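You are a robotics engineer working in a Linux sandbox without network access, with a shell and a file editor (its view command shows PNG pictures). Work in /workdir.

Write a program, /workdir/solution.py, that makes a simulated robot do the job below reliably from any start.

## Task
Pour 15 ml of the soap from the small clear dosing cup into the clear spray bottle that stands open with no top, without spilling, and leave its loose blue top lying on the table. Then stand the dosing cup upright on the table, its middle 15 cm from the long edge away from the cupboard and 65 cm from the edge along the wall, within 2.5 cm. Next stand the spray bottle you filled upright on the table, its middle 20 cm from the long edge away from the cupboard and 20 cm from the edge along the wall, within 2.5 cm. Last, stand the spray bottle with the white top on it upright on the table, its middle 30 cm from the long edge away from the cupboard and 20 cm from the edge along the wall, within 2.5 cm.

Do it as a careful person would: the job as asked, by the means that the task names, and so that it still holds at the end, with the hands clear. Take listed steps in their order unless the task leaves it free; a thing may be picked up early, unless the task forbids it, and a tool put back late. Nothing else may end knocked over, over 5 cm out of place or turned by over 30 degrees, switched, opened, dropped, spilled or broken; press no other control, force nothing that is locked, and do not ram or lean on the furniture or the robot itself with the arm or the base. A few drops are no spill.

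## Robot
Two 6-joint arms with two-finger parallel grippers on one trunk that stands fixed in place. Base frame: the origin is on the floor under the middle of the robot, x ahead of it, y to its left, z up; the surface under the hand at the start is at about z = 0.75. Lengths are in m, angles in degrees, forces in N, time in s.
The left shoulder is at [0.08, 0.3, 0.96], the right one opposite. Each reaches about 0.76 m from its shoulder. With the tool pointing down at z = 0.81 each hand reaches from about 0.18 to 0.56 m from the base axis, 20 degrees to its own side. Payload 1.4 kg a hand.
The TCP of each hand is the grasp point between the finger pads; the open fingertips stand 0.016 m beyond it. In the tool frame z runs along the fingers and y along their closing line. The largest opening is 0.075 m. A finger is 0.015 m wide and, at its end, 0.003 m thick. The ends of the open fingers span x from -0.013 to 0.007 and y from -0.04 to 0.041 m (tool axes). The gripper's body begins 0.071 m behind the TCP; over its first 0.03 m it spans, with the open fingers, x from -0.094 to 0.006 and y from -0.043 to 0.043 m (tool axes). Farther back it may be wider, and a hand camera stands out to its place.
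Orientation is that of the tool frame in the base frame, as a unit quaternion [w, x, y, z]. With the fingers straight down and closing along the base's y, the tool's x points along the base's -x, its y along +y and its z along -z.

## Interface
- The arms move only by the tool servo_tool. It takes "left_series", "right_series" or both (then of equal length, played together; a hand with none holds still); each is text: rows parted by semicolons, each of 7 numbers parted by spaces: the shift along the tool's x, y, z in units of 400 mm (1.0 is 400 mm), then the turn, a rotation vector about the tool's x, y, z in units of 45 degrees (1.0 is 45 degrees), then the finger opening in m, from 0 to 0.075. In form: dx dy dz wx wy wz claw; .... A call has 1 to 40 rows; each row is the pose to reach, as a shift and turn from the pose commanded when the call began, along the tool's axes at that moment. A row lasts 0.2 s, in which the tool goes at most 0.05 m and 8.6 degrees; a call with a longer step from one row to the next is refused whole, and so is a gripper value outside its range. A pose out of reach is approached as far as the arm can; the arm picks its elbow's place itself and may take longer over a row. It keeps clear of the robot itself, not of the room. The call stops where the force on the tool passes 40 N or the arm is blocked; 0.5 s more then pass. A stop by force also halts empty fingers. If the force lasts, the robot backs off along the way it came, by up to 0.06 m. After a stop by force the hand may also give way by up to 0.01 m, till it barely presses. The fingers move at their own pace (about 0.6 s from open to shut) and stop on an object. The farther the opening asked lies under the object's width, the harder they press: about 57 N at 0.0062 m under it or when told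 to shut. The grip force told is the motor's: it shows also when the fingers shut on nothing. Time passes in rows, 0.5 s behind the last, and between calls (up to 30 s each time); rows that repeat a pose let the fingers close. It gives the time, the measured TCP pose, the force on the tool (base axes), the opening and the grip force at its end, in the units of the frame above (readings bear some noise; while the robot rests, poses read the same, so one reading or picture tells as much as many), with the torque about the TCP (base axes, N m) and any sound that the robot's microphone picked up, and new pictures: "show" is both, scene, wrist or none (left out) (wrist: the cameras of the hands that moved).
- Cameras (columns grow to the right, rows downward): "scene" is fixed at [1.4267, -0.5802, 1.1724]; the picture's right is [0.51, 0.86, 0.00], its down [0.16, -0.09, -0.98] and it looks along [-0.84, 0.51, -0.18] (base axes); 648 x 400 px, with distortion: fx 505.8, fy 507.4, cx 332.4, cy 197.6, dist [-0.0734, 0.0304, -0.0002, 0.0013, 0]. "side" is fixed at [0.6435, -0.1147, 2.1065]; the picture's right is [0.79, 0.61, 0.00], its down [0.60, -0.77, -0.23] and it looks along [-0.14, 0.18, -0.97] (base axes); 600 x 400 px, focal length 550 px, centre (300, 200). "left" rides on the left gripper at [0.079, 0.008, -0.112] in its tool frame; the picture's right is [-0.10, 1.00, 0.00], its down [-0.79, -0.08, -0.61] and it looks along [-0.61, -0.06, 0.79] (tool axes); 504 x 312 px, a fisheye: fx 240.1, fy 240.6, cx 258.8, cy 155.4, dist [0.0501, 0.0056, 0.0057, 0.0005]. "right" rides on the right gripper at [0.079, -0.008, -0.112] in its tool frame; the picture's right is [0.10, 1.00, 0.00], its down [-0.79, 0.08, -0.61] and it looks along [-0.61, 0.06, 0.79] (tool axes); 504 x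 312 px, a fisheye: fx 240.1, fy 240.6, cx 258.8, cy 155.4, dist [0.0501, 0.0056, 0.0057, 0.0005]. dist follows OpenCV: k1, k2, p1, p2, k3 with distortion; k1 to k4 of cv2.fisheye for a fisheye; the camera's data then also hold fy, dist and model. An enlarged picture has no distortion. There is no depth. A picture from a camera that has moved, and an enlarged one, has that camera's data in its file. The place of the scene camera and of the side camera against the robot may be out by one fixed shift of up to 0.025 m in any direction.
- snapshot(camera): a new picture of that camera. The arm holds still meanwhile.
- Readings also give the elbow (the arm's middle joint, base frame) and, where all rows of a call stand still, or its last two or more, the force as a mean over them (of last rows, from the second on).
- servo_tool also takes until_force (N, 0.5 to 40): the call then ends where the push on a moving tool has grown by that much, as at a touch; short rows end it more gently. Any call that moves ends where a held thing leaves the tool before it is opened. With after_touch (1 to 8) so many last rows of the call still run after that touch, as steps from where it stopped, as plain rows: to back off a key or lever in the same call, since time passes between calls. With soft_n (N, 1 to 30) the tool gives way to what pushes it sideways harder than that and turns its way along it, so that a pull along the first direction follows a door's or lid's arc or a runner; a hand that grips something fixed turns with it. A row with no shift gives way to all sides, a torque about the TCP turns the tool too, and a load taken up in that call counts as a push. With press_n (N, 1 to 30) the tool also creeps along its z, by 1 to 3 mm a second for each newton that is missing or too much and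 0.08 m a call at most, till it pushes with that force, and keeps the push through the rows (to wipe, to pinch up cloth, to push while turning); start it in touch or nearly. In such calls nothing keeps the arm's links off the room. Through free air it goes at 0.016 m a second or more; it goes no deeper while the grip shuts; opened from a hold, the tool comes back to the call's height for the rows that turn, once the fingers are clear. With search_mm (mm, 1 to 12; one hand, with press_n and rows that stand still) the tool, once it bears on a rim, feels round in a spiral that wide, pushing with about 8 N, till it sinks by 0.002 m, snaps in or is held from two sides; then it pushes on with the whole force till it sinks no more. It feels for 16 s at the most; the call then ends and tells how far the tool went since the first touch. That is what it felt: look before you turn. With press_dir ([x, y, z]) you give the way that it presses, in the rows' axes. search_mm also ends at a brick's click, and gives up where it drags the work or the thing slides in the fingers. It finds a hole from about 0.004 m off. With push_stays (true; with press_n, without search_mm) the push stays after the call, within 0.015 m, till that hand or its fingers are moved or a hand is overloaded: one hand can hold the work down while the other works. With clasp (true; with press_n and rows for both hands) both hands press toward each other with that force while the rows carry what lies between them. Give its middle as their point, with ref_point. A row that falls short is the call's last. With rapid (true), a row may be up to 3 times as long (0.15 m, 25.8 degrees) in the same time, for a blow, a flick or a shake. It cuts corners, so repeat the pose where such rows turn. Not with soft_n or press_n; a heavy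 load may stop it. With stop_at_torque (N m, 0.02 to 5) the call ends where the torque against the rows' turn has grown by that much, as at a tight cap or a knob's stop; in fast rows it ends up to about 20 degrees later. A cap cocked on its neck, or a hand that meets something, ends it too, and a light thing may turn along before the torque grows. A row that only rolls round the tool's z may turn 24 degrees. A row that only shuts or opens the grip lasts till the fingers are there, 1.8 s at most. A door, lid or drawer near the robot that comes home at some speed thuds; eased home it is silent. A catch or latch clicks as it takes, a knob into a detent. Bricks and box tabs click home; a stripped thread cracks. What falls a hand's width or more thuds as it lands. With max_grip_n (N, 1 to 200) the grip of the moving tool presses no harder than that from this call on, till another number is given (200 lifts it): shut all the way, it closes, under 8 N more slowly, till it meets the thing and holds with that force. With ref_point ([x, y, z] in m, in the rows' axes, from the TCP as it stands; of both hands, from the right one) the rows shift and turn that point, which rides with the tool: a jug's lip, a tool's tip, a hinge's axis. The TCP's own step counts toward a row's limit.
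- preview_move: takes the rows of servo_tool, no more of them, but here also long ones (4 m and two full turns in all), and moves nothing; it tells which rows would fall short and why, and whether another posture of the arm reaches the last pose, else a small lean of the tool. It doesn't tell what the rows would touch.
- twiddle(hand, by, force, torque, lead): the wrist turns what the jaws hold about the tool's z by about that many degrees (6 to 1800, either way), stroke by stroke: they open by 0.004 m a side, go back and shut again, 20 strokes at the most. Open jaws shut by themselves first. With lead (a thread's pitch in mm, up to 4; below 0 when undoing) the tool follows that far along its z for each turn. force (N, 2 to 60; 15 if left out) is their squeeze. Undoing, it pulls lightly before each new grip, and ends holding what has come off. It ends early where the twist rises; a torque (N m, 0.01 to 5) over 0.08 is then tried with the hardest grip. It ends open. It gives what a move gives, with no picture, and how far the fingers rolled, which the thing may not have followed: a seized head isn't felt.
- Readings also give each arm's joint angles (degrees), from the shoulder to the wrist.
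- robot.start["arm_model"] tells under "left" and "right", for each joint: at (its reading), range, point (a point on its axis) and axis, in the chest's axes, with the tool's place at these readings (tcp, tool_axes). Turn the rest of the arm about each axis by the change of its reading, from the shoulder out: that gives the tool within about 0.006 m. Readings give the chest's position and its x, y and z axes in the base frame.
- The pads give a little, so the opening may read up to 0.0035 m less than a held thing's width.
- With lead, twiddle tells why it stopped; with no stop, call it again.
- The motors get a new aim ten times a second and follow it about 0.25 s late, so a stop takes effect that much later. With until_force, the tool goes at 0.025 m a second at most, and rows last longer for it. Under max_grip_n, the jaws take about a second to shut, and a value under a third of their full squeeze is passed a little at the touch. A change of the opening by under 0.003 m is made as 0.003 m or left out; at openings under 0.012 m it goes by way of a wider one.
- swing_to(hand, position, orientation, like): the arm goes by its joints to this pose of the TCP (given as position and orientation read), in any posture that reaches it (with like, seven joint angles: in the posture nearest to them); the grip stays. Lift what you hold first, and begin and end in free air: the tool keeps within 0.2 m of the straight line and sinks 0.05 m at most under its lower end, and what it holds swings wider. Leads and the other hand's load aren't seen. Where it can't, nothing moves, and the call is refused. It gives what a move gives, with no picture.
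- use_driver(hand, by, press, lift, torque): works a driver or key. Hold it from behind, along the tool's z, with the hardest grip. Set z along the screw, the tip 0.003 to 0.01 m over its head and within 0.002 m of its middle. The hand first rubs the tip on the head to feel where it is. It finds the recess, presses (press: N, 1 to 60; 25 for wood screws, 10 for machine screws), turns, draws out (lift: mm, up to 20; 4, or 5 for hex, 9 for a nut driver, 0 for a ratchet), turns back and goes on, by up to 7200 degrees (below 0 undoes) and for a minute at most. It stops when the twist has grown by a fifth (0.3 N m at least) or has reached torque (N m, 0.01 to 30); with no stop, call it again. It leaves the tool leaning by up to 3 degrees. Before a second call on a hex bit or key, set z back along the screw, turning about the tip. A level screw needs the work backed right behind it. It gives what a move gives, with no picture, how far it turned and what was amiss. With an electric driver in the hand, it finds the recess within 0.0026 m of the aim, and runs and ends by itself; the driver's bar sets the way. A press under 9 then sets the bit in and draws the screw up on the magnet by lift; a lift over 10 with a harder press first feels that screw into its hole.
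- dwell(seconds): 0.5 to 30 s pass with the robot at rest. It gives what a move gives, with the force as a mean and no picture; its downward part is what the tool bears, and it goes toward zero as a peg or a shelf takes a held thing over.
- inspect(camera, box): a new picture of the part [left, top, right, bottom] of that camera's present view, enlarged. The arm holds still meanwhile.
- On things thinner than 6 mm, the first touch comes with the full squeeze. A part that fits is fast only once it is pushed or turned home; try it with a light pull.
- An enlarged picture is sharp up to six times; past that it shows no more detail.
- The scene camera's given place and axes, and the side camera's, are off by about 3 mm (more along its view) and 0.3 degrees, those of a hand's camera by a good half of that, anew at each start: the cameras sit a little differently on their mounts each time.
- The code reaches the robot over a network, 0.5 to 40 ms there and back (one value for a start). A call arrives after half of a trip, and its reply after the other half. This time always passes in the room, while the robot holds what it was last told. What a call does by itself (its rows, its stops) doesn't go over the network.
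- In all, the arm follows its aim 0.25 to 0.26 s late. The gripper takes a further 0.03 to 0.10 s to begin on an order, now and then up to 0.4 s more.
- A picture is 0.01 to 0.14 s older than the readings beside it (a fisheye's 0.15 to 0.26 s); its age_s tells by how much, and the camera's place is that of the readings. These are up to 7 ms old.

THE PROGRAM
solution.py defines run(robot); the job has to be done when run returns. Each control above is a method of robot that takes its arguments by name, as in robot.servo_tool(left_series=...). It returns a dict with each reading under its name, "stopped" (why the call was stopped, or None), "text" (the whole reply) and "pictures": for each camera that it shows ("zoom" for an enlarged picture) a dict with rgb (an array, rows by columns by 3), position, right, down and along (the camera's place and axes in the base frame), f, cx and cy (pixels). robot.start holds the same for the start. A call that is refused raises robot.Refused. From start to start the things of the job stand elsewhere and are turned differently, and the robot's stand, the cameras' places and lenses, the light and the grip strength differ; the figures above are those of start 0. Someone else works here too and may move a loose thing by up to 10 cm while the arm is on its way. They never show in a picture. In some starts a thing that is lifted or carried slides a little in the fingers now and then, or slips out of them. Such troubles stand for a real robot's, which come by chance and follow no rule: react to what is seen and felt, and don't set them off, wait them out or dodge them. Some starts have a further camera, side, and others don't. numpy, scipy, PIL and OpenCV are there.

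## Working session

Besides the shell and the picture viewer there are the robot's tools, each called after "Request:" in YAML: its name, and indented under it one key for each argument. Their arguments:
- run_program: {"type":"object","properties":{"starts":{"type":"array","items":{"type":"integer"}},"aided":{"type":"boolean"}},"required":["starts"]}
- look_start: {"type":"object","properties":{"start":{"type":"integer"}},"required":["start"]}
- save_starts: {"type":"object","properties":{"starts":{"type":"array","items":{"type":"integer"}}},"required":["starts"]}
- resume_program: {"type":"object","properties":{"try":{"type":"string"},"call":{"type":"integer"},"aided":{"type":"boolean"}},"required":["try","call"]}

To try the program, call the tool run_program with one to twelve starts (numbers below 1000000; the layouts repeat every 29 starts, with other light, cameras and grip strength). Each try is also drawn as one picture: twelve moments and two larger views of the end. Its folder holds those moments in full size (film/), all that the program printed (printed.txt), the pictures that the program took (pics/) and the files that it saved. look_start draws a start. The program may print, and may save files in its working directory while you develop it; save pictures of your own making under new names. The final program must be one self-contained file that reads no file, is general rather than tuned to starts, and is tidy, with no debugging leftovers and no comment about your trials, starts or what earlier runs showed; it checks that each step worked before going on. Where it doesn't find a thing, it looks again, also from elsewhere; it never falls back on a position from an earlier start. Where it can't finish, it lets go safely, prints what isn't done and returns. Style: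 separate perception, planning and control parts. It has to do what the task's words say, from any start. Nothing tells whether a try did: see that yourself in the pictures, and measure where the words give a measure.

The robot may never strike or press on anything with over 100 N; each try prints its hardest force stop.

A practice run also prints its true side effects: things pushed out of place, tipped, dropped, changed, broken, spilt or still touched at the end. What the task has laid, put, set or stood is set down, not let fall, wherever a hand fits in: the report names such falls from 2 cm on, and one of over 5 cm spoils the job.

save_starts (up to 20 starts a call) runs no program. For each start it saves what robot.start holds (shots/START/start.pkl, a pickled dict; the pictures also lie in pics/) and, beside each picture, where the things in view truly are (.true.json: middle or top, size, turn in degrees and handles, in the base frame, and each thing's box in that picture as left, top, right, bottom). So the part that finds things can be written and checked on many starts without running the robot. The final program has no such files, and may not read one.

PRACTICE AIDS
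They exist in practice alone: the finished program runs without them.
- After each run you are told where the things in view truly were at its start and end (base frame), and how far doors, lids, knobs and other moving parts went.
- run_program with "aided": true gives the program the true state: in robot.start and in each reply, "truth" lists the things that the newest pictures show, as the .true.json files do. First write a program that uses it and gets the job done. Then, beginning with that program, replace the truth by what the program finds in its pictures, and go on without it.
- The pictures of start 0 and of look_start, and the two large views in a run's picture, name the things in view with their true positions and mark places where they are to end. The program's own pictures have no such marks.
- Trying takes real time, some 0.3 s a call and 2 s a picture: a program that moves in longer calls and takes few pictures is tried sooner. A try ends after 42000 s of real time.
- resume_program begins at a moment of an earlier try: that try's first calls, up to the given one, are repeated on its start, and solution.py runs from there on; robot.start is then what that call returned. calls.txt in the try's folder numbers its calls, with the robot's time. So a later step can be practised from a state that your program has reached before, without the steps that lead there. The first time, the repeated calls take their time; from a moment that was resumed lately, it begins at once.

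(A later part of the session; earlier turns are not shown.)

Request:
run_program:
  starts: [0,3,4,6,8,10,12,16,18,19,23,27]
  aided: true

```text
start 0: the program ran to its end; ended at 111 s after 133 calls; force stops 0; side effects: spilled 7 ml or g; something was spilt; picture: runs/028_start0/film.png
truly, at the start (base frame, m): dosing cup middle [0.666, -0.089, 0.774], turned 141.0 degrees; tall spray bottle middle [0.491, 0.129, 0.803], turned 5.0 degrees; table top top [0.75, -0.125, 0.75], turned 0.0 degrees; slim spray bottle middle [0.55, 0.17, 0.795], turned 0.0 degrees; white spray button middle [0.55, 0.17, 0.859], slid to -0.0 (shut 0.0, open 0.005); spray hood middle [0.55, 0.17, 0.856], turned 0.0 degrees; spray top middle [0.55, 0.17, 0.803], turned 0.0 degrees; jar lid middle [0.64, -0.3, 0.779], turned 0.0 degrees; travel jar middle [0.64, -0.3, 0.766], turned 0.0 degrees; bottle cap middle [0.65, -0.43, 0.831], turned -85.0 degrees; medium travel bottle middle [0.65, -0.43, 0.793], turned -85.0 degrees; spray top middle [0.7, 0.182, 0.762], turned 0.0 degrees; bottle cap middle [0.74, -0.435, 0.831], turned -95.0 degrees; blue spray button middle [0.7, 0.119, 0.762], slid to -0.0 (shut 0.0, open 0.005); medium travel bottle middle [0.74, -0.435, 0.793], turned -95.0 degrees; sponge middle [0.77, -0.3, 0.766]
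truly, at the end (base frame, m): dosing cup middle [0.441, -0.152, 0.774], turned 178.0 degrees; tall spray bottle middle [0.491, 0.129, 0.803], turned 5.0 degrees; table top top [0.75, -0.125, 0.75], turned 0.0 degrees; slim spray bottle middle [0.55, 0.17, 0.795], turned 0.0 degrees; white spray button middle [0.55, 0.17, 0.859], slid to -0.0 (shut 0.0, open 0.005); spray hood middle [0.55, 0.17, 0.856], turned 0.0 degrees; spray top middle [0.55, 0.17, 0.803], turned 0.0 degrees; jar lid middle [0.64, -0.3, 0.779], turned 0.0 degrees; travel jar middle [0.64, -0.3, 0.766], turned 0.0 degrees; bottle cap middle [0.65, -0.43, 0.831], turned -85.0 degrees; medium travel bottle middle [0.65, -0.43, 0.793], turned -85.0 degrees
truly, parts that move: white spray button slides from 0 (shut) to 5 (open) mm: -0 at the start, -0 to -0 on the way, -0 at the end; blue spray button slides from 0 (shut) to 5 (open) mm: -0 at the start, -0 to -0 on the way, -0 at the end
true tilt 67 true tilt 52 CAL tilt 66.9 fill 21.1 left 14.1 drop 7.0
pictures 105 MB 391 real 941 cpu 36 []

start 3: the program ran to its end; ended at 112 s after 141 calls; force stops 0; side effects: spilled 10 ml or g; something was spilt; picture: runs/028_start3/film.png
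truly, at the start (base frame, m): dosing cup middle [0.575, -0.212, 0.774], turned -147.0 degrees; tall spray bottle middle [0.453, 0.02, 0.803], turned -23.0 degrees; table top top [0.7, -0.175, 0.75], turned 0.0 degrees; slim spray bottle middle [0.5, 0.12, 0.795], turned 0.0 degrees; white spray button middle [0.5, 0.12, 0.859], slid to -0.0 (shut 0.0, open 0.005); spray hood middle [0.5, 0.12, 0.856], turned 0.0 degrees; spray top middle [0.5, 0.12, 0.803], turned 0.0 degrees; jar lid middle [0.59, -0.35, 0.779], turned 0.0 degrees; travel jar middle [0.59, -0.35, 0.766], turned 0.0 degrees; bottle cap middle [0.6, -0.48, 0.831], turned -85.0 degrees; medium travel bottle middle [0.6, -0.48, 0.793], turned -85.0 degrees; spray top middle [0.65, 0.132, 0.762], turned 0.0 degrees; sponge middle [0.72, -0.35, 0.766]; bottle cap middle [0.69, -0.485, 0.831], turned -95.0 degrees; medium travel bottle middle [0.69, -0.485, 0.793], turned -95.0 degrees; blue spray button middle [0.65, 0.069, 0.762], slid to -0.0 (shut 0.0, open 0.005)
truly, at the end (base frame, m): dosing cup middle [0.391, -0.199, 0.774], turned 177.0 degrees; tall spray bottle middle [0.453, 0.02, 0.803], turned -23.0 degrees; table top top [0.7, -0.175, 0.75], turned 0.0 degrees; slim spray bottle middle [0.5, 0.12, 0.795], turned 0.0 degrees; white spray button middle [0.5, 0.12, 0.859], slid to -0.0 (shut 0.0, open 0.005); spray hood middle [0.5, 0.12, 0.856], turned 0.0 degrees; spray top middle [0.5, 0.12, 0.803], turned 0.0 degrees; jar lid middle [0.59, -0.35, 0.779], turned 0.0 degrees; travel jar middle [0.59, -0.35, 0.766], turned 0.0 degrees; bottle cap middle [0.6, -0.48, 0.831], turned -85.0 degrees; medium travel bottle middle [0.6, -0.48, 0.793], turned -85.0 degrees; spray top middle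 [0.65, 0.132, 0.762], turned 0.0 degrees; bottle cap middle [0.69, -0.485, 0.831], turned -95.0 degrees; sponge middle [0.72, -0.35, 0.766]; blue spray button middle [0.65, 0.069, 0.762], slid to -0.0 (shut 0.0, open 0.005); medium travel bottle middle [0.69, -0.485, 0.793], turned -95.0 degrees
truly, parts that move: white spray button slides from 0 (shut) to 5 (open) mm: -0 at the start, -0 to -0 on the way, -0 at the end; blue spray button slides from 0 (shut) to 5 (open) mm: -0 at the start, -0 to -0 on the way, -0 at the end
true tilt 71 true tilt 56 CAL tilt 70.8 fill 20.8 left 8.5 drop 12.3
pictures 110 MB 244 real 982 cpu 34 []

start 4: the program ran to its end; ended at 117 s after 149 calls; force stops 0; side effects: spilled 11 ml or g; something was spilt; picture: runs/028_start4/film.png
truly, at the start (base frame, m): dosing cup middle [0.576, -0.175, 0.774], turned 179.0 degrees; tall spray bottle middle [0.453, 0.04, 0.803], turned 60.0 degrees; table top top [0.8, -0.125, 0.75], turned 0.0 degrees; slim spray bottle middle [0.6, 0.17, 0.795], turned 0.0 degrees; white spray button middle [0.6, 0.17, 0.859], slid to -0.0 (shut 0.0, open 0.005); spray hood middle [0.6, 0.17, 0.856], turned 0.0 degrees; spray top middle [0.6, 0.17, 0.803], turned 0.0 degrees; jar lid middle [0.69, -0.3, 0.779], turned 0.0 degrees; travel jar middle [0.69, -0.3, 0.766], turned 0.0 degrees; bottle cap middle [0.7, -0.43, 0.831], turned -85.0 degrees; medium travel bottle middle [0.7, -0.43, 0.793], turned -85.0 degrees; spray top middle [0.75, 0.182, 0.762], turned 0.0 degrees; blue spray button middle [0.75, 0.119, 0.762], slid to -0.0 (shut 0.0, open 0.005); bottle cap middle [0.79, -0.435, 0.831], turned -95.0 degrees; medium travel bottle middle [0.79, -0.435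, 0.793], turned -95.0 degrees; sponge middle [0.82, -0.3, 0.766]
truly, at the end (base frame, m): dosing cup middle [0.49, -0.15, 0.774], turned -170.0 degrees; tall spray bottle middle [0.453, 0.04, 0.803], turned 60.0 degrees; table top top [0.8, -0.125, 0.75], turned 0.0 degrees; slim spray bottle middle [0.6, 0.17, 0.795], turned 0.0 degrees; white spray button middle [0.6, 0.17, 0.859], slid to -0.0 (shut 0.0, open 0.005); spray hood middle [0.6, 0.17, 0.856], turned 0.0 degrees; spray top middle [0.6, 0.17, 0.803], turned 0.0 degrees; jar lid middle [0.69, -0.3, 0.779], turned 0.0 degrees; travel jar middle [0.69, -0.3, 0.766], turned 0.0 degrees; bottle cap middle [0.7, -0.43, 0.831], turned -85.0 degrees; medium travel bottle middle [0.7, -0.43, 0.793], turned -85.0 degrees
truly, parts that move: white spray button slides from 0 (shut) to 5 (open) mm: -0 at the start, -0 to -0 on the way, -0 at the end; blue spray button slides from 0 (shut) to 5 (open) mm: -0 at the start, -0 to -0 on the way, -0 at the end
true tilt 73 true tilt 59 CAL tilt 73.6 fill 21.1 left 7.5 drop 13.6
pictures 115 MB 387 real 1030 cpu 35 []

start 6: the program ran to its end; ended at 119 s after 146 calls; force stops 0; side effects: spilled 13 ml or g; something was spilt; picture: runs/028_start6/film.png
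truly, at the start (base frame, m): dosing cup middle [0.685, -0.054, 0.774], turned -163.0 degrees; tall spray bottle middle [0.551, 0.025, 0.803], turned 46.0 degrees; table top top [0.75, -0.125, 0.75], turned 0.0 degrees; slim spray bottle middle [0.55, 0.17, 0.795], turned 0.0 degrees; white spray button middle [0.55, 0.17, 0.859], slid to -0.0 (shut 0.0, open 0.005); spray hood middle [0.55, 0.17, 0.856], turned 0.0 degrees; spray top middle [0.55, 0.17, 0.803], turned 0.0 degrees; jar lid middle [0.64, -0.3, 0.779], turned 0.0 degrees; travel jar middle [0.64, -0.3, 0.766], turned 0.0 degrees; bottle cap middle [0.65, -0.43, 0.831], turned -85.0 degrees; medium travel bottle middle [0.65, -0.43, 0.793], turned -85.0 degrees; spray top middle [0.7, 0.182, 0.762], turned 0.0 degrees; bottle cap middle [0.74, -0.435, 0.831], turned -95.0 degrees; blue spray button middle [0.7, 0.119, 0.762], slid to -0.0 (shut 0.0, open 0.005); medium travel bottle middle [0.74, -0.435, 0.793], turned -95.0 degrees; sponge middle [0.77, -0.3, 0.766]
truly, at the end (base frame, m): dosing cup middle [0.439, -0.153, 0.774], turned -138.0 degrees; tall spray bottle middle [0.551, 0.025, 0.803], turned 46.0 degrees; table top top [0.75, -0.125, 0.75], turned 0.0 degrees; slim spray bottle middle [0.55, 0.17, 0.795], turned 0.0 degrees; white spray button middle [0.55, 0.17, 0.859], slid to -0.0 (shut 0.0, open 0.005); spray hood middle [0.55, 0.17, 0.856], turned 0.0 degrees; spray top middle [0.55, 0.17, 0.803], turned 0.0 degrees; jar lid middle [0.64, -0.3, 0.779], turned 0.0 degrees; travel jar middle [0.64, -0.3, 0.766], turned 0.0 degrees; bottle cap middle [0.65, -0.43, 0.831], turned -85.0 degrees; medium travel bottle middle [0.65, -0.43, 0.793], turned -85.0 degrees; spray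 top middle [0.7, 0.182, 0.762], turned 0.0 degrees
truly, parts that move: white spray button slides from 0 (shut) to 5 (open) mm: -0 at the start, -0 to -0 on the way, -0 at the end; blue spray button slides from 0 (shut) to 5 (open) mm: -0 at the start, -0 to -0 on the way, -0 at the end
true tilt 76 true tilt 60 CAL tilt 76.0 fill 21.1 left 7.6 drop 13.5
pictures 110 MB 244 real 1198 cpu 33 []

start 8: the program ran to its end; ended at 118 s after 152 calls; force stops 0; side effects: spilled 14 ml or g; something was spilt; picture: runs/028_start8/film.png
truly, at the start (base frame, m): dosing cup middle [0.637, 0.004, 0.774], turned 71.0 degrees; tall spray bottle middle [0.426, 0.039, 0.803], turned 163.0 degrees; table top top [0.8, -0.125, 0.75], turned 0.0 degrees; slim spray bottle middle [0.6, 0.17, 0.795], turned 0.0 degrees; white spray button middle [0.6, 0.17, 0.859], slid to -0.0 (shut 0.0, open 0.005); spray hood middle [0.6, 0.17, 0.856], turned 0.0 degrees; spray top middle [0.6, 0.17, 0.803], turned 0.0 degrees; jar lid middle [0.69, -0.3, 0.779], turned 0.0 degrees; travel jar middle [0.69, -0.3, 0.766], turned 0.0 degrees; bottle cap middle [0.7, -0.43, 0.831], turned -85.0 degrees; medium travel bottle middle [0.7, -0.43, 0.793], turned -85.0 degrees; spray top middle [0.75, 0.182, 0.762], turned 0.0 degrees; blue spray button middle [0.75, 0.119, 0.762], slid to -0.0 (shut 0.0, open 0.005); bottle cap middle [0.79, -0.435, 0.831], turned -95.0 degrees; medium travel bottle middle [0.79, -0.435, 0.793], turned -95.0 degrees; sponge middle [0.82, -0.3, 0.766]
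truly, at the end (base frame, m): dosing cup middle [0.488, -0.149, 0.774], turned 50.0 degrees; tall spray bottle middle [0.426, 0.039, 0.803], turned 163.0 degrees; table top top [0.8, -0.125, 0.75], turned 0.0 degrees; slim spray bottle middle [0.6, 0.17, 0.795], turned 0.0 degrees; white spray button middle [0.6, 0.17, 0.859], slid to -0.0 (shut 0.0, open 0.005); spray hood middle [0.6, 0.17, 0.856], turned 0.0 degrees; spray top middle [0.6, 0.17, 0.803], turned 0.0 degrees; jar lid middle [0.69, -0.3, 0.779], turned 0.0 degrees; travel jar middle [0.69, -0.3, 0.766], turned 0.0 degrees; bottle cap middle [0.7, -0.43, 0.831], turned -85.0 degrees
truly, parts that move: white spray button slides from 0 (shut) to 5 (open) mm: -0 at the start, -0 to -0 on the way, -0 at the end; blue spray button slides from 0 (shut) to 5 (open) mm: -0 at the start, -0 to -0 on the way, -0 at the end
true tilt 76 true tilt 61 CAL tilt 76.8 fill 21.1 left 4.8 drop 16.3
pictures 115 MB 406 real 1048 cpu 36 []

start 10: the program ran to its end; ended at 113 s after 151 calls; force stops 0; side effects: spilled 14 ml or g; something was spilt; picture: runs/028_start10/film.png
truly, at the start (base frame, m): dosing cup middle [0.594, -0.061, 0.774], turned 76.0 degrees; tall spray bottle middle [0.551, 0.007, 0.803], turned 0.0 degrees; table top top [0.75, -0.175, 0.75], turned 0.0 degrees; slim spray bottle middle [0.55, 0.12, 0.795], turned 0.0 degrees; white spray button middle [0.55, 0.12, 0.859], slid to -0.0 (shut 0.0, open 0.005); spray hood middle [0.55, 0.12, 0.856], turned 0.0 degrees; spray top middle [0.55, 0.12, 0.803], turned 0.0 degrees; jar lid middle [0.64, -0.35, 0.779], turned 0.0 degrees; travel jar middle [0.64, -0.35, 0.766], turned 0.0 degrees; bottle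 cap middle [0.65, -0.48, 0.831], turned -85.0 degrees; medium travel bottle middle [0.65, -0.48, 0.793], turned -85.0 degrees; spray top middle [0.7, 0.132, 0.762], turned 0.0 degrees; bottle cap middle [0.74, -0.485, 0.831], turned -95.0 degrees; sponge middle [0.77, -0.35, 0.766]; blue spray button middle [0.7, 0.069, 0.762], slid to -0.0 (shut 0.0, open 0.005); medium travel bottle middle [0.74, -0.485, 0.793], turned -95.0 degrees
truly, at the end (base frame, m): dosing cup middle [0.437, -0.194, 0.774], turned 2.0 degrees; tall spray bottle middle [0.551, 0.007, 0.803], turned 0.0 degrees; table top top [0.75, -0.175, 0.75], turned 0.0 degrees; slim spray bottle middle [0.55, 0.12, 0.795], turned 0.0 degrees; white spray button middle [0.55, 0.12, 0.859], slid to -0.0 (shut 0.0, open 0.005); spray hood middle [0.55, 0.12, 0.856], turned 0.0 degrees; spray top middle [0.55, 0.12, 0.803], turned 0.0 degrees; jar lid middle [0.64, -0.35, 0.779], turned 0.0 degrees; travel jar middle [0.64, -0.35, 0.766], turned 0.0 degrees; bottle cap middle [0.65, -0.48, 0.831], turned -85.0 degrees; medium travel bottle middle [0.65, -0.48, 0.793], turned -85.0 degrees
truly, parts that move: white spray button slides from 0 (shut) to 5 (open) mm: -0 at the start, -0 to -0 on the way, -0 at the end; blue spray button slides from 0 (shut) to 5 (open) mm: -0 at the start, -0 to -0 on the way, -0 at the end
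true tilt 77 true tilt 62 CAL tilt 77.6 fill 21.4 left 6.7 drop 14.7
pictures 115 MB 253 real 1143 cpu 32 []

start 12: the program ran to its end; ended at 114 s after 148 calls; force stops 0; side effects: spilled 14 ml or g; something was spilt; picture: runs/028_start12/film.png
truly, at the start (base frame, m): dosing cup middle [0.619, -0.033, 0.774], turned 177.0 degrees; tall spray bottle middle [0.483, -0.034, 0.803], turned -42.0 degrees; table top top [0.75, -0.175, 0.75], turned 0.0 degrees; slim spray bottle middle [0.55, 0.12, 0.795], turned 0.0 degrees; white spray button middle [0.55, 0.12, 0.859], slid to -0.0 (shut 0.0, open 0.005); spray hood middle [0.55, 0.12, 0.856], turned 0.0 degrees; spray top middle [0.55, 0.12, 0.803], turned 0.0 degrees; jar lid middle [0.64, -0.35, 0.779], turned 0.0 degrees; travel jar middle [0.64, -0.35, 0.766], turned 0.0 degrees; bottle cap middle [0.65, -0.48, 0.831], turned -85.0 degrees; medium travel bottle middle [0.65, -0.48, 0.793], turned -85.0 degrees; spray top middle [0.7, 0.132, 0.762], turned 0.0 degrees; bottle cap middle [0.74, -0.485, 0.831], turned -95.0 degrees; sponge middle [0.77, -0.35, 0.766]; medium travel bottle middle [0.74, -0.485, 0.793], turned -95.0 degrees; blue spray button middle [0.7, 0.069, 0.762], slid to -0.0 (shut 0.0, open 0.005)
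truly, at the end (base frame, m): dosing cup middle [0.437, -0.198, 0.774], turned 155.0 degrees; tall spray bottle middle [0.483, -0.034, 0.803], turned -42.0 degrees; table top top [0.75, -0.175, 0.75], turned 0.0 degrees; slim spray bottle middle [0.55, 0.12, 0.795], turned 0.0 degrees; white spray button middle [0.55, 0.12, 0.859], slid to -0.0 (shut 0.0, open 0.005); spray hood middle [0.55, 0.12, 0.856], turned 0.0 degrees; spray top middle [0.55, 0.12, 0.803], turned 0.0 degrees; jar lid middle [0.64, -0.35, 0.779], turned 0.0 degrees; travel jar middle [0.64, -0.35, 0.766], turned 0.0 degrees; bottle cap middle [0.65, -0.48, 0.831], turned -85.0 degrees; medium travel bottle middle [0.65, -0.48, 0.793], turned -85.0 degrees
truly, parts that move: white spray button slides from 0 (shut) to 5 (open) mm: -0 at the start, -0 to -0 on the way, -0 at the end; blue spray button slides from 0 (shut) to 5 (open) mm: -0 at the start, -0 to -0 on the way, -0 at the end; pump swivel turns from 0 (shut) to 360 (open) degrees: 0 at the start, 0 to 0 on the way, 0 at the end
true tilt 78 true tilt 63 CAL tilt 78.9 fill 21.2 left 4.5 drop 16.7
pictures 111 MB 244 real 1135 cpu 34 []

start 16: the program ran to its end; ended at 121 s after 157 calls; force stops 0; side effects: spilled 15 ml or g; something was spilt; picture: runs/028_start16/film.png
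truly, at the start (base frame, m): dosing cup middle [0.661, -0.155, 0.774], turned 55.0 degrees; tall spray bottle middle [0.448, -0.041, 0.803], turned 139.0 degrees; table top top [0.8, -0.175, 0.75], turned 0.0 degrees; slim spray bottle middle [0.6, 0.12, 0.795], turned 0.0 degrees; white spray button middle [0.6, 0.12, 0.859], slid to -0.0 (shut 0.0, open 0.005); spray hood middle [0.6, 0.12, 0.856], turned 0.0 degrees; spray top middle [0.6, 0.12, 0.803], turned 0.0 degrees; jar lid middle [0.69, -0.35, 0.779], turned 0.0 degrees; travel jar middle [0.69, -0.35, 0.766], turned 0.0 degrees; bottle cap middle [0.7, -0.48, 0.831], turned -85.0 degrees; medium travel bottle middle [0.7, -0.48, 0.793], turned -85.0 degrees; spray top middle [0.75, 0.132, 0.762], turned 0.0 degrees; blue spray button middle [0.75, 0.069, 0.762], slid to -0.0 (shut 0.0, open 0.005); bottle cap middle [0.79, -0.485, 0.831], turned -95.0 degrees; sponge middle [0.82, -0.35, 0.766]; medium travel bottle middle [0.79, -0.485, 0.793], turned -95.0 degrees
truly, at the end (base frame, m): dosing cup middle [0.488, -0.198, 0.774], turned 51.0 degrees; tall spray bottle middle [0.448, -0.041, 0.803], turned 139.0 degrees; table top top [0.8, -0.175, 0.75], turned 0.0 degrees; slim spray bottle middle [0.6, 0.12, 0.795], turned 0.0 degrees; white spray button middle [0.6, 0.12, 0.859], slid to -0.0 (shut 0.0, open 0.005); spray hood middle [0.6, 0.12, 0.856], turned 0.0 degrees; spray top middle [0.6, 0.12, 0.803], turned 0.0 degrees; jar lid middle [0.69, -0.35, 0.779], turned 0.0 degrees; travel jar middle [0.69, -0.35, 0.766], turned 0.0 degrees
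truly, parts that move: white spray button slides from 0 (shut) to 5 (open) mm: -0 at the start, -0 to -0 on the way, -0 at the end; blue spray button slides from 0 (shut) to 5 (open) mm: -0 at the start, -0 to -0 on the way, -0 at the end
true tilt 79 true tilt 64 CAL tilt 79.8 fill 20.9 left 4.5 drop 16.4
pictures 118 MB 274 real 1148 cpu 35 []

start 18: the program ran to its end; ended at 125 s after 154 calls; force stops 0; side effects: spilled 15 ml or g; something was spilt; picture: runs/028_start18/film.png
truly, at the start (base frame, m): dosing cup middle [0.548, -0.244, 0.774], turned 78.0 degrees; tall spray bottle middle [0.491, 0.106, 0.803], turned -173.0 degrees; table top top [0.75, -0.175, 0.75], turned 0.0 degrees; slim spray bottle middle [0.55, 0.12, 0.795], turned 0.0 degrees; white spray button middle [0.55, 0.12, 0.859], slid to -0.0 (shut 0.0, open 0.005); spray hood middle [0.55, 0.12, 0.856], turned 0.0 degrees; spray top middle [0.55, 0.12, 0.803], turned 0.0 degrees; jar lid middle [0.64, -0.35, 0.779], turned 0.0 degrees; travel jar middle [0.64, -0.35, 0.766], turned 0.0 degrees; bottle cap middle [0.65, -0.48, 0.831], turned -85.0 degrees; medium travel bottle middle [0.65, -0.48, 0.793], turned -85.0 degrees; spray top middle [0.7, 0.132, 0.762], turned 0.0 degrees; bottle cap middle [0.74, -0.485, 0.831], turned -95.0 degrees; sponge middle [0.77, -0.35, 0.766]; blue spray button middle [0.7, 0.069, 0.762], slid to -0.0 (shut 0.0, open 0.005); medium travel bottle middle [0.74, -0.485, 0.793], turned -95.0 degrees
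truly, at the end (base frame, m): dosing cup middle [0.441, -0.202, 0.774], turned 120.0 degrees; tall spray bottle middle [0.491, 0.106, 0.803], turned -173.0 degrees; table top top [0.75, -0.175, 0.75], turned 0.0 degrees; slim spray bottle middle [0.55, 0.12, 0.795], turned 0.0 degrees; white spray button middle [0.55, 0.12, 0.859], slid to -0.0 (shut 0.0, open 0.005); spray hood middle [0.55, 0.12, 0.856], turned 0.0 degrees; spray top middle [0.55, 0.12, 0.803], turned 0.0 degrees; jar lid middle [0.64, -0.35, 0.779], turned 0.0 degrees; travel jar middle [0.64, -0.35, 0.766], turned 0.0 degrees; bottle cap middle [0.65, -0.48, 0.831], turned -85.0 degrees; medium travel bottle middle [0.65, -0.48, 0.793], turned -85.0 degrees
truly, parts that move: white spray button slides from 0 (shut) to 5 (open) mm: -0 at the start, -0 to -0 on the way, -0 at the end; blue spray button slides from 0 (shut) to 5 (open) mm: -0 at the start, -0 to -0 on the way, -0 at the end; pump swivel turns from 0 (shut) to 360 (open) degrees: 0 at the start, 0 to 0 on the way, 0 at the end
true tilt 79 true tilt 64 CAL tilt 81.1 fill 20.9 left 3.4 drop 17.5
pictures 120 MB 366 real 1261 cpu 39 [' 105.5 SLIPPED', ' 110.9 SLIPPED']

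start 19: the program ran to its end; ended at 112 s after 154 calls; force stops 0; side effects: spilled 16 ml or g; something was spilt; picture: runs/028_start19/film.png
truly, at the start (base frame, m): dosing cup middle [0.539, -0.107, 0.774], turned -19.0 degrees; tall spray bottle middle [0.447, -0.042, 0.803], turned -23.0 degrees; table top top [0.8, -0.175, 0.75], turned 0.0 degrees; slim spray bottle middle [0.6, 0.12, 0.795], turned 0.0 degrees; white spray button middle [0.6, 0.12, 0.859], slid to -0.0 (shut 0.0, open 0.005); spray hood middle [0.6, 0.12, 0.856], turned 0.0 degrees; spray top middle [0.6, 0.12, 0.803], turned 0.0 degrees; jar lid middle [0.69, -0.35, 0.779], turned 0.0 degrees; travel jar middle [0.69, -0.35, 0.766], turned 0.0 degrees; bottle cap middle [0.7, -0.48, 0.831], turned -85.0 degrees; medium travel bottle middle [0.7, -0.48, 0.793], turned -85.0 degrees; spray top middle [0.75, 0.132, 0.762], turned 0.0 degrees; bottle cap middle [0.79, -0.485, 0.831], turned -95.0 degrees; blue spray button middle [0.75, 0.069, 0.762], slid to -0.0 (shut 0.0, open 0.005); sponge middle [0.82, -0.35, 0.766]; medium travel bottle middle [0.79, -0.485, 0.793], turned -95.0 degrees
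truly, at the end (base frame, m): dosing cup middle [0.488, -0.2, 0.774], turned -43.0 degrees; tall spray bottle middle [0.447, -0.042, 0.803], turned -24.0 degrees; table top top [0.8, -0.175, 0.75], turned 0.0 degrees; slim spray bottle middle [0.6, 0.12, 0.795], turned 0.0 degrees; white spray button middle [0.6, 0.12, 0.859], slid to -0.0 (shut 0.0, open 0.005); spray hood middle [0.6, 0.12, 0.856], turned 0.0 degrees; spray top middle [0.6, 0.12, 0.803], turned 0.0 degrees; jar lid middle [0.69, -0.35, 0.779], turned 0.0 degrees; travel jar middle [0.69, -0.35, 0.766], turned 0.0 degrees; bottle cap middle [0.7, -0.48, 0.831], turned -85.0 degrees; medium travel bottle middle [0.7, -0.48, 0.793], turned -85.0 degrees
truly, parts that move: white spray button slides from 0 (shut) to 5 (open) mm: -0 at the start, -0 to -0 on the way, -0 at the end; blue spray button slides from 0 (shut) to 5 (open) mm: -0 at the start, -0 to -0 on the way, -0 at the end
true tilt 83 true tilt 68 CAL tilt 82.7 fill 21.5 left 2.7 drop 18.8
pictures 119 MB 249 real 1115 cpu 34 []

start 23: the program ran to its end; ended at 148 s after 178 calls; force stops 0; side effects: spilled 19 ml or g; something was spilt; picture: runs/028_start23/film.png
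truly, at the start (base frame, m): dosing cup middle [0.589, -0.204, 0.774], turned -73.0 degrees; tall spray bottle middle [0.52, 0.064, 0.803], turned -36.0 degrees; table top top [0.75, -0.125, 0.75], turned 0.0 degrees; slim spray bottle middle [0.55, 0.17, 0.795], turned 0.0 degrees; white spray button middle [0.55, 0.17, 0.859], slid to -0.0 (shut 0.0, open 0.005); spray hood middle [0.55, 0.17, 0.856], turned 0.0 degrees; spray top middle [0.55, 0.17, 0.803], turned 0.0 degrees; jar lid middle [0.64, -0.3, 0.779], turned 0.0 degrees; travel jar middle [0.64, -0.3, 0.766], turned 0.0 degrees; bottle cap middle [0.65, -0.43, 0.831], turned -85.0 degrees; medium travel bottle middle [0.65, -0.43, 0.793], turned -85.0 degrees; spray top middle [0.7, 0.182, 0.762], turned 0.0 degrees; bottle cap middle [0.74, -0.435, 0.831], turned -95.0 degrees; blue spray button middle [0.7, 0.119, 0.762], slid to -0.0 (shut 0.0, open 0.005); medium travel bottle middle [0.74, -0.435, 0.793], turned -95.0 degrees; sponge middle [0.77, -0.3, 0.766]
truly, at the end (base frame, m): dosing cup middle [0.44, -0.147, 0.774], turned -86.0 degrees; tall spray bottle middle [0.52, 0.064, 0.803], turned -36.0 degrees; table top top [0.75, -0.125, 0.75], turned 0.0 degrees; slim spray bottle middle [0.55, 0.17, 0.795], turned 0.0 degrees; white spray button middle [0.55, 0.17, 0.859], slid to -0.0 (shut 0.0, open 0.005); spray hood middle [0.55, 0.17, 0.856], turned 0.0 degrees; spray top middle [0.55, 0.17, 0.803], turned 0.0 degrees; jar lid middle [0.64, -0.3, 0.779], turned 0.0 degrees; travel jar middle [0.64, -0.3, 0.766], turned 0.0 degrees; bottle cap middle [0.65, -0.43, 0.831], turned -85.0 degrees; medium travel bottle middle [0.65, -0.43, 0.793], turned -85.0 degrees
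truly, parts that move: white spray button slides from 0 (shut) to 5 (open) mm: -0 at the start, -0 to -0 on the way, -0 at the end; blue spray button slides from 0 (shut) to 5 (open) mm: -0 at the start, -0 to -0 on the way, -0 at the end
true tilt 105 true tilt 90 CAL tilt 104.0 fill 20.5 left 0.0 drop 20.5
pictures 138 MB 275 real 1325 cpu 35 ['  98.5 SLIPPED']

start 27: the program ran to its end; ended at 146 s after 184 calls; force stops 0; side effects: spilled 20 ml or g; something was spilt; picture: runs/028_start27/film.png
truly, at the start (base frame, m): dosing cup middle [0.641, -0.117, 0.774], turned 122.0 degrees; tall spray bottle middle [0.55, -0.022, 0.803], turned -16.0 degrees; table top top [0.75, -0.175, 0.75], turned 0.0 degrees; slim spray bottle middle [0.55, 0.12, 0.795], turned 0.0 degrees; white spray button middle [0.55, 0.12, 0.859], slid to -0.0 (shut 0.0, open 0.005); spray hood middle [0.55, 0.12, 0.856], turned 0.0 degrees; spray top middle [0.55, 0.12, 0.803], turned 0.0 degrees; jar lid middle [0.64, -0.35, 0.779], turned 0.0 degrees; travel jar middle [0.64, -0.35, 0.766], turned 0.0 degrees; bottle cap middle [0.65, -0.48, 0.831], turned -85.0 degrees; medium travel bottle middle [0.65, -0.48, 0.793], turned -85.0 degrees; spray top middle [0.7, 0.132, 0.762], turned 0.0 degrees; bottle cap middle [0.74, -0.485, 0.831], turned -95.0 degrees; sponge middle [0.77, -0.35, 0.766]; blue spray button middle [0.7, 0.069, 0.762], slid to -0.0 (shut 0.0, open 0.005); medium travel bottle middle [0.74, -0.485, 0.793], turned -95.0 degrees
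truly, at the end (base frame, m): dosing cup middle [0.441, -0.201, 0.774], turned 150.0 degrees; tall spray bottle middle [0.55, -0.022, 0.803], turned -16.0 degrees; table top top [0.75, -0.175, 0.75], turned 0.0 degrees; slim spray bottle middle [0.55, 0.12, 0.795], turned 0.0 degrees; white spray button middle [0.55, 0.12, 0.859], slid to -0.0 (shut 0.0, open 0.005); spray hood middle [0.55, 0.12, 0.856], turned 0.0 degrees; spray top middle [0.55, 0.12, 0.803], turned 0.0 degrees; jar lid middle [0.64, -0.35, 0.779], turned 0.0 degrees; travel jar middle [0.64, -0.35, 0.766], turned 0.0 degrees; bottle cap middle [0.65, -0.48, 0.831], turned -85.0 degrees; medium travel bottle middle [0.65, -0.48, 0.793], turned -85.0 degrees
truly, parts that move: white spray button slides from 0 (shut) to 5 (open) mm: -0 at the start, -0 to -0 on the way, -0 at the end; blue spray button slides from 0 (shut) to 5 (open) mm: -0 at the start, -0 to -0 on the way, -0 at the end
true tilt 104 true tilt 89 CAL tilt 104.0 fill 21.3 left 0.0 drop 21.3
pictures 140 MB 266 real 1322 cpu 35 []
```

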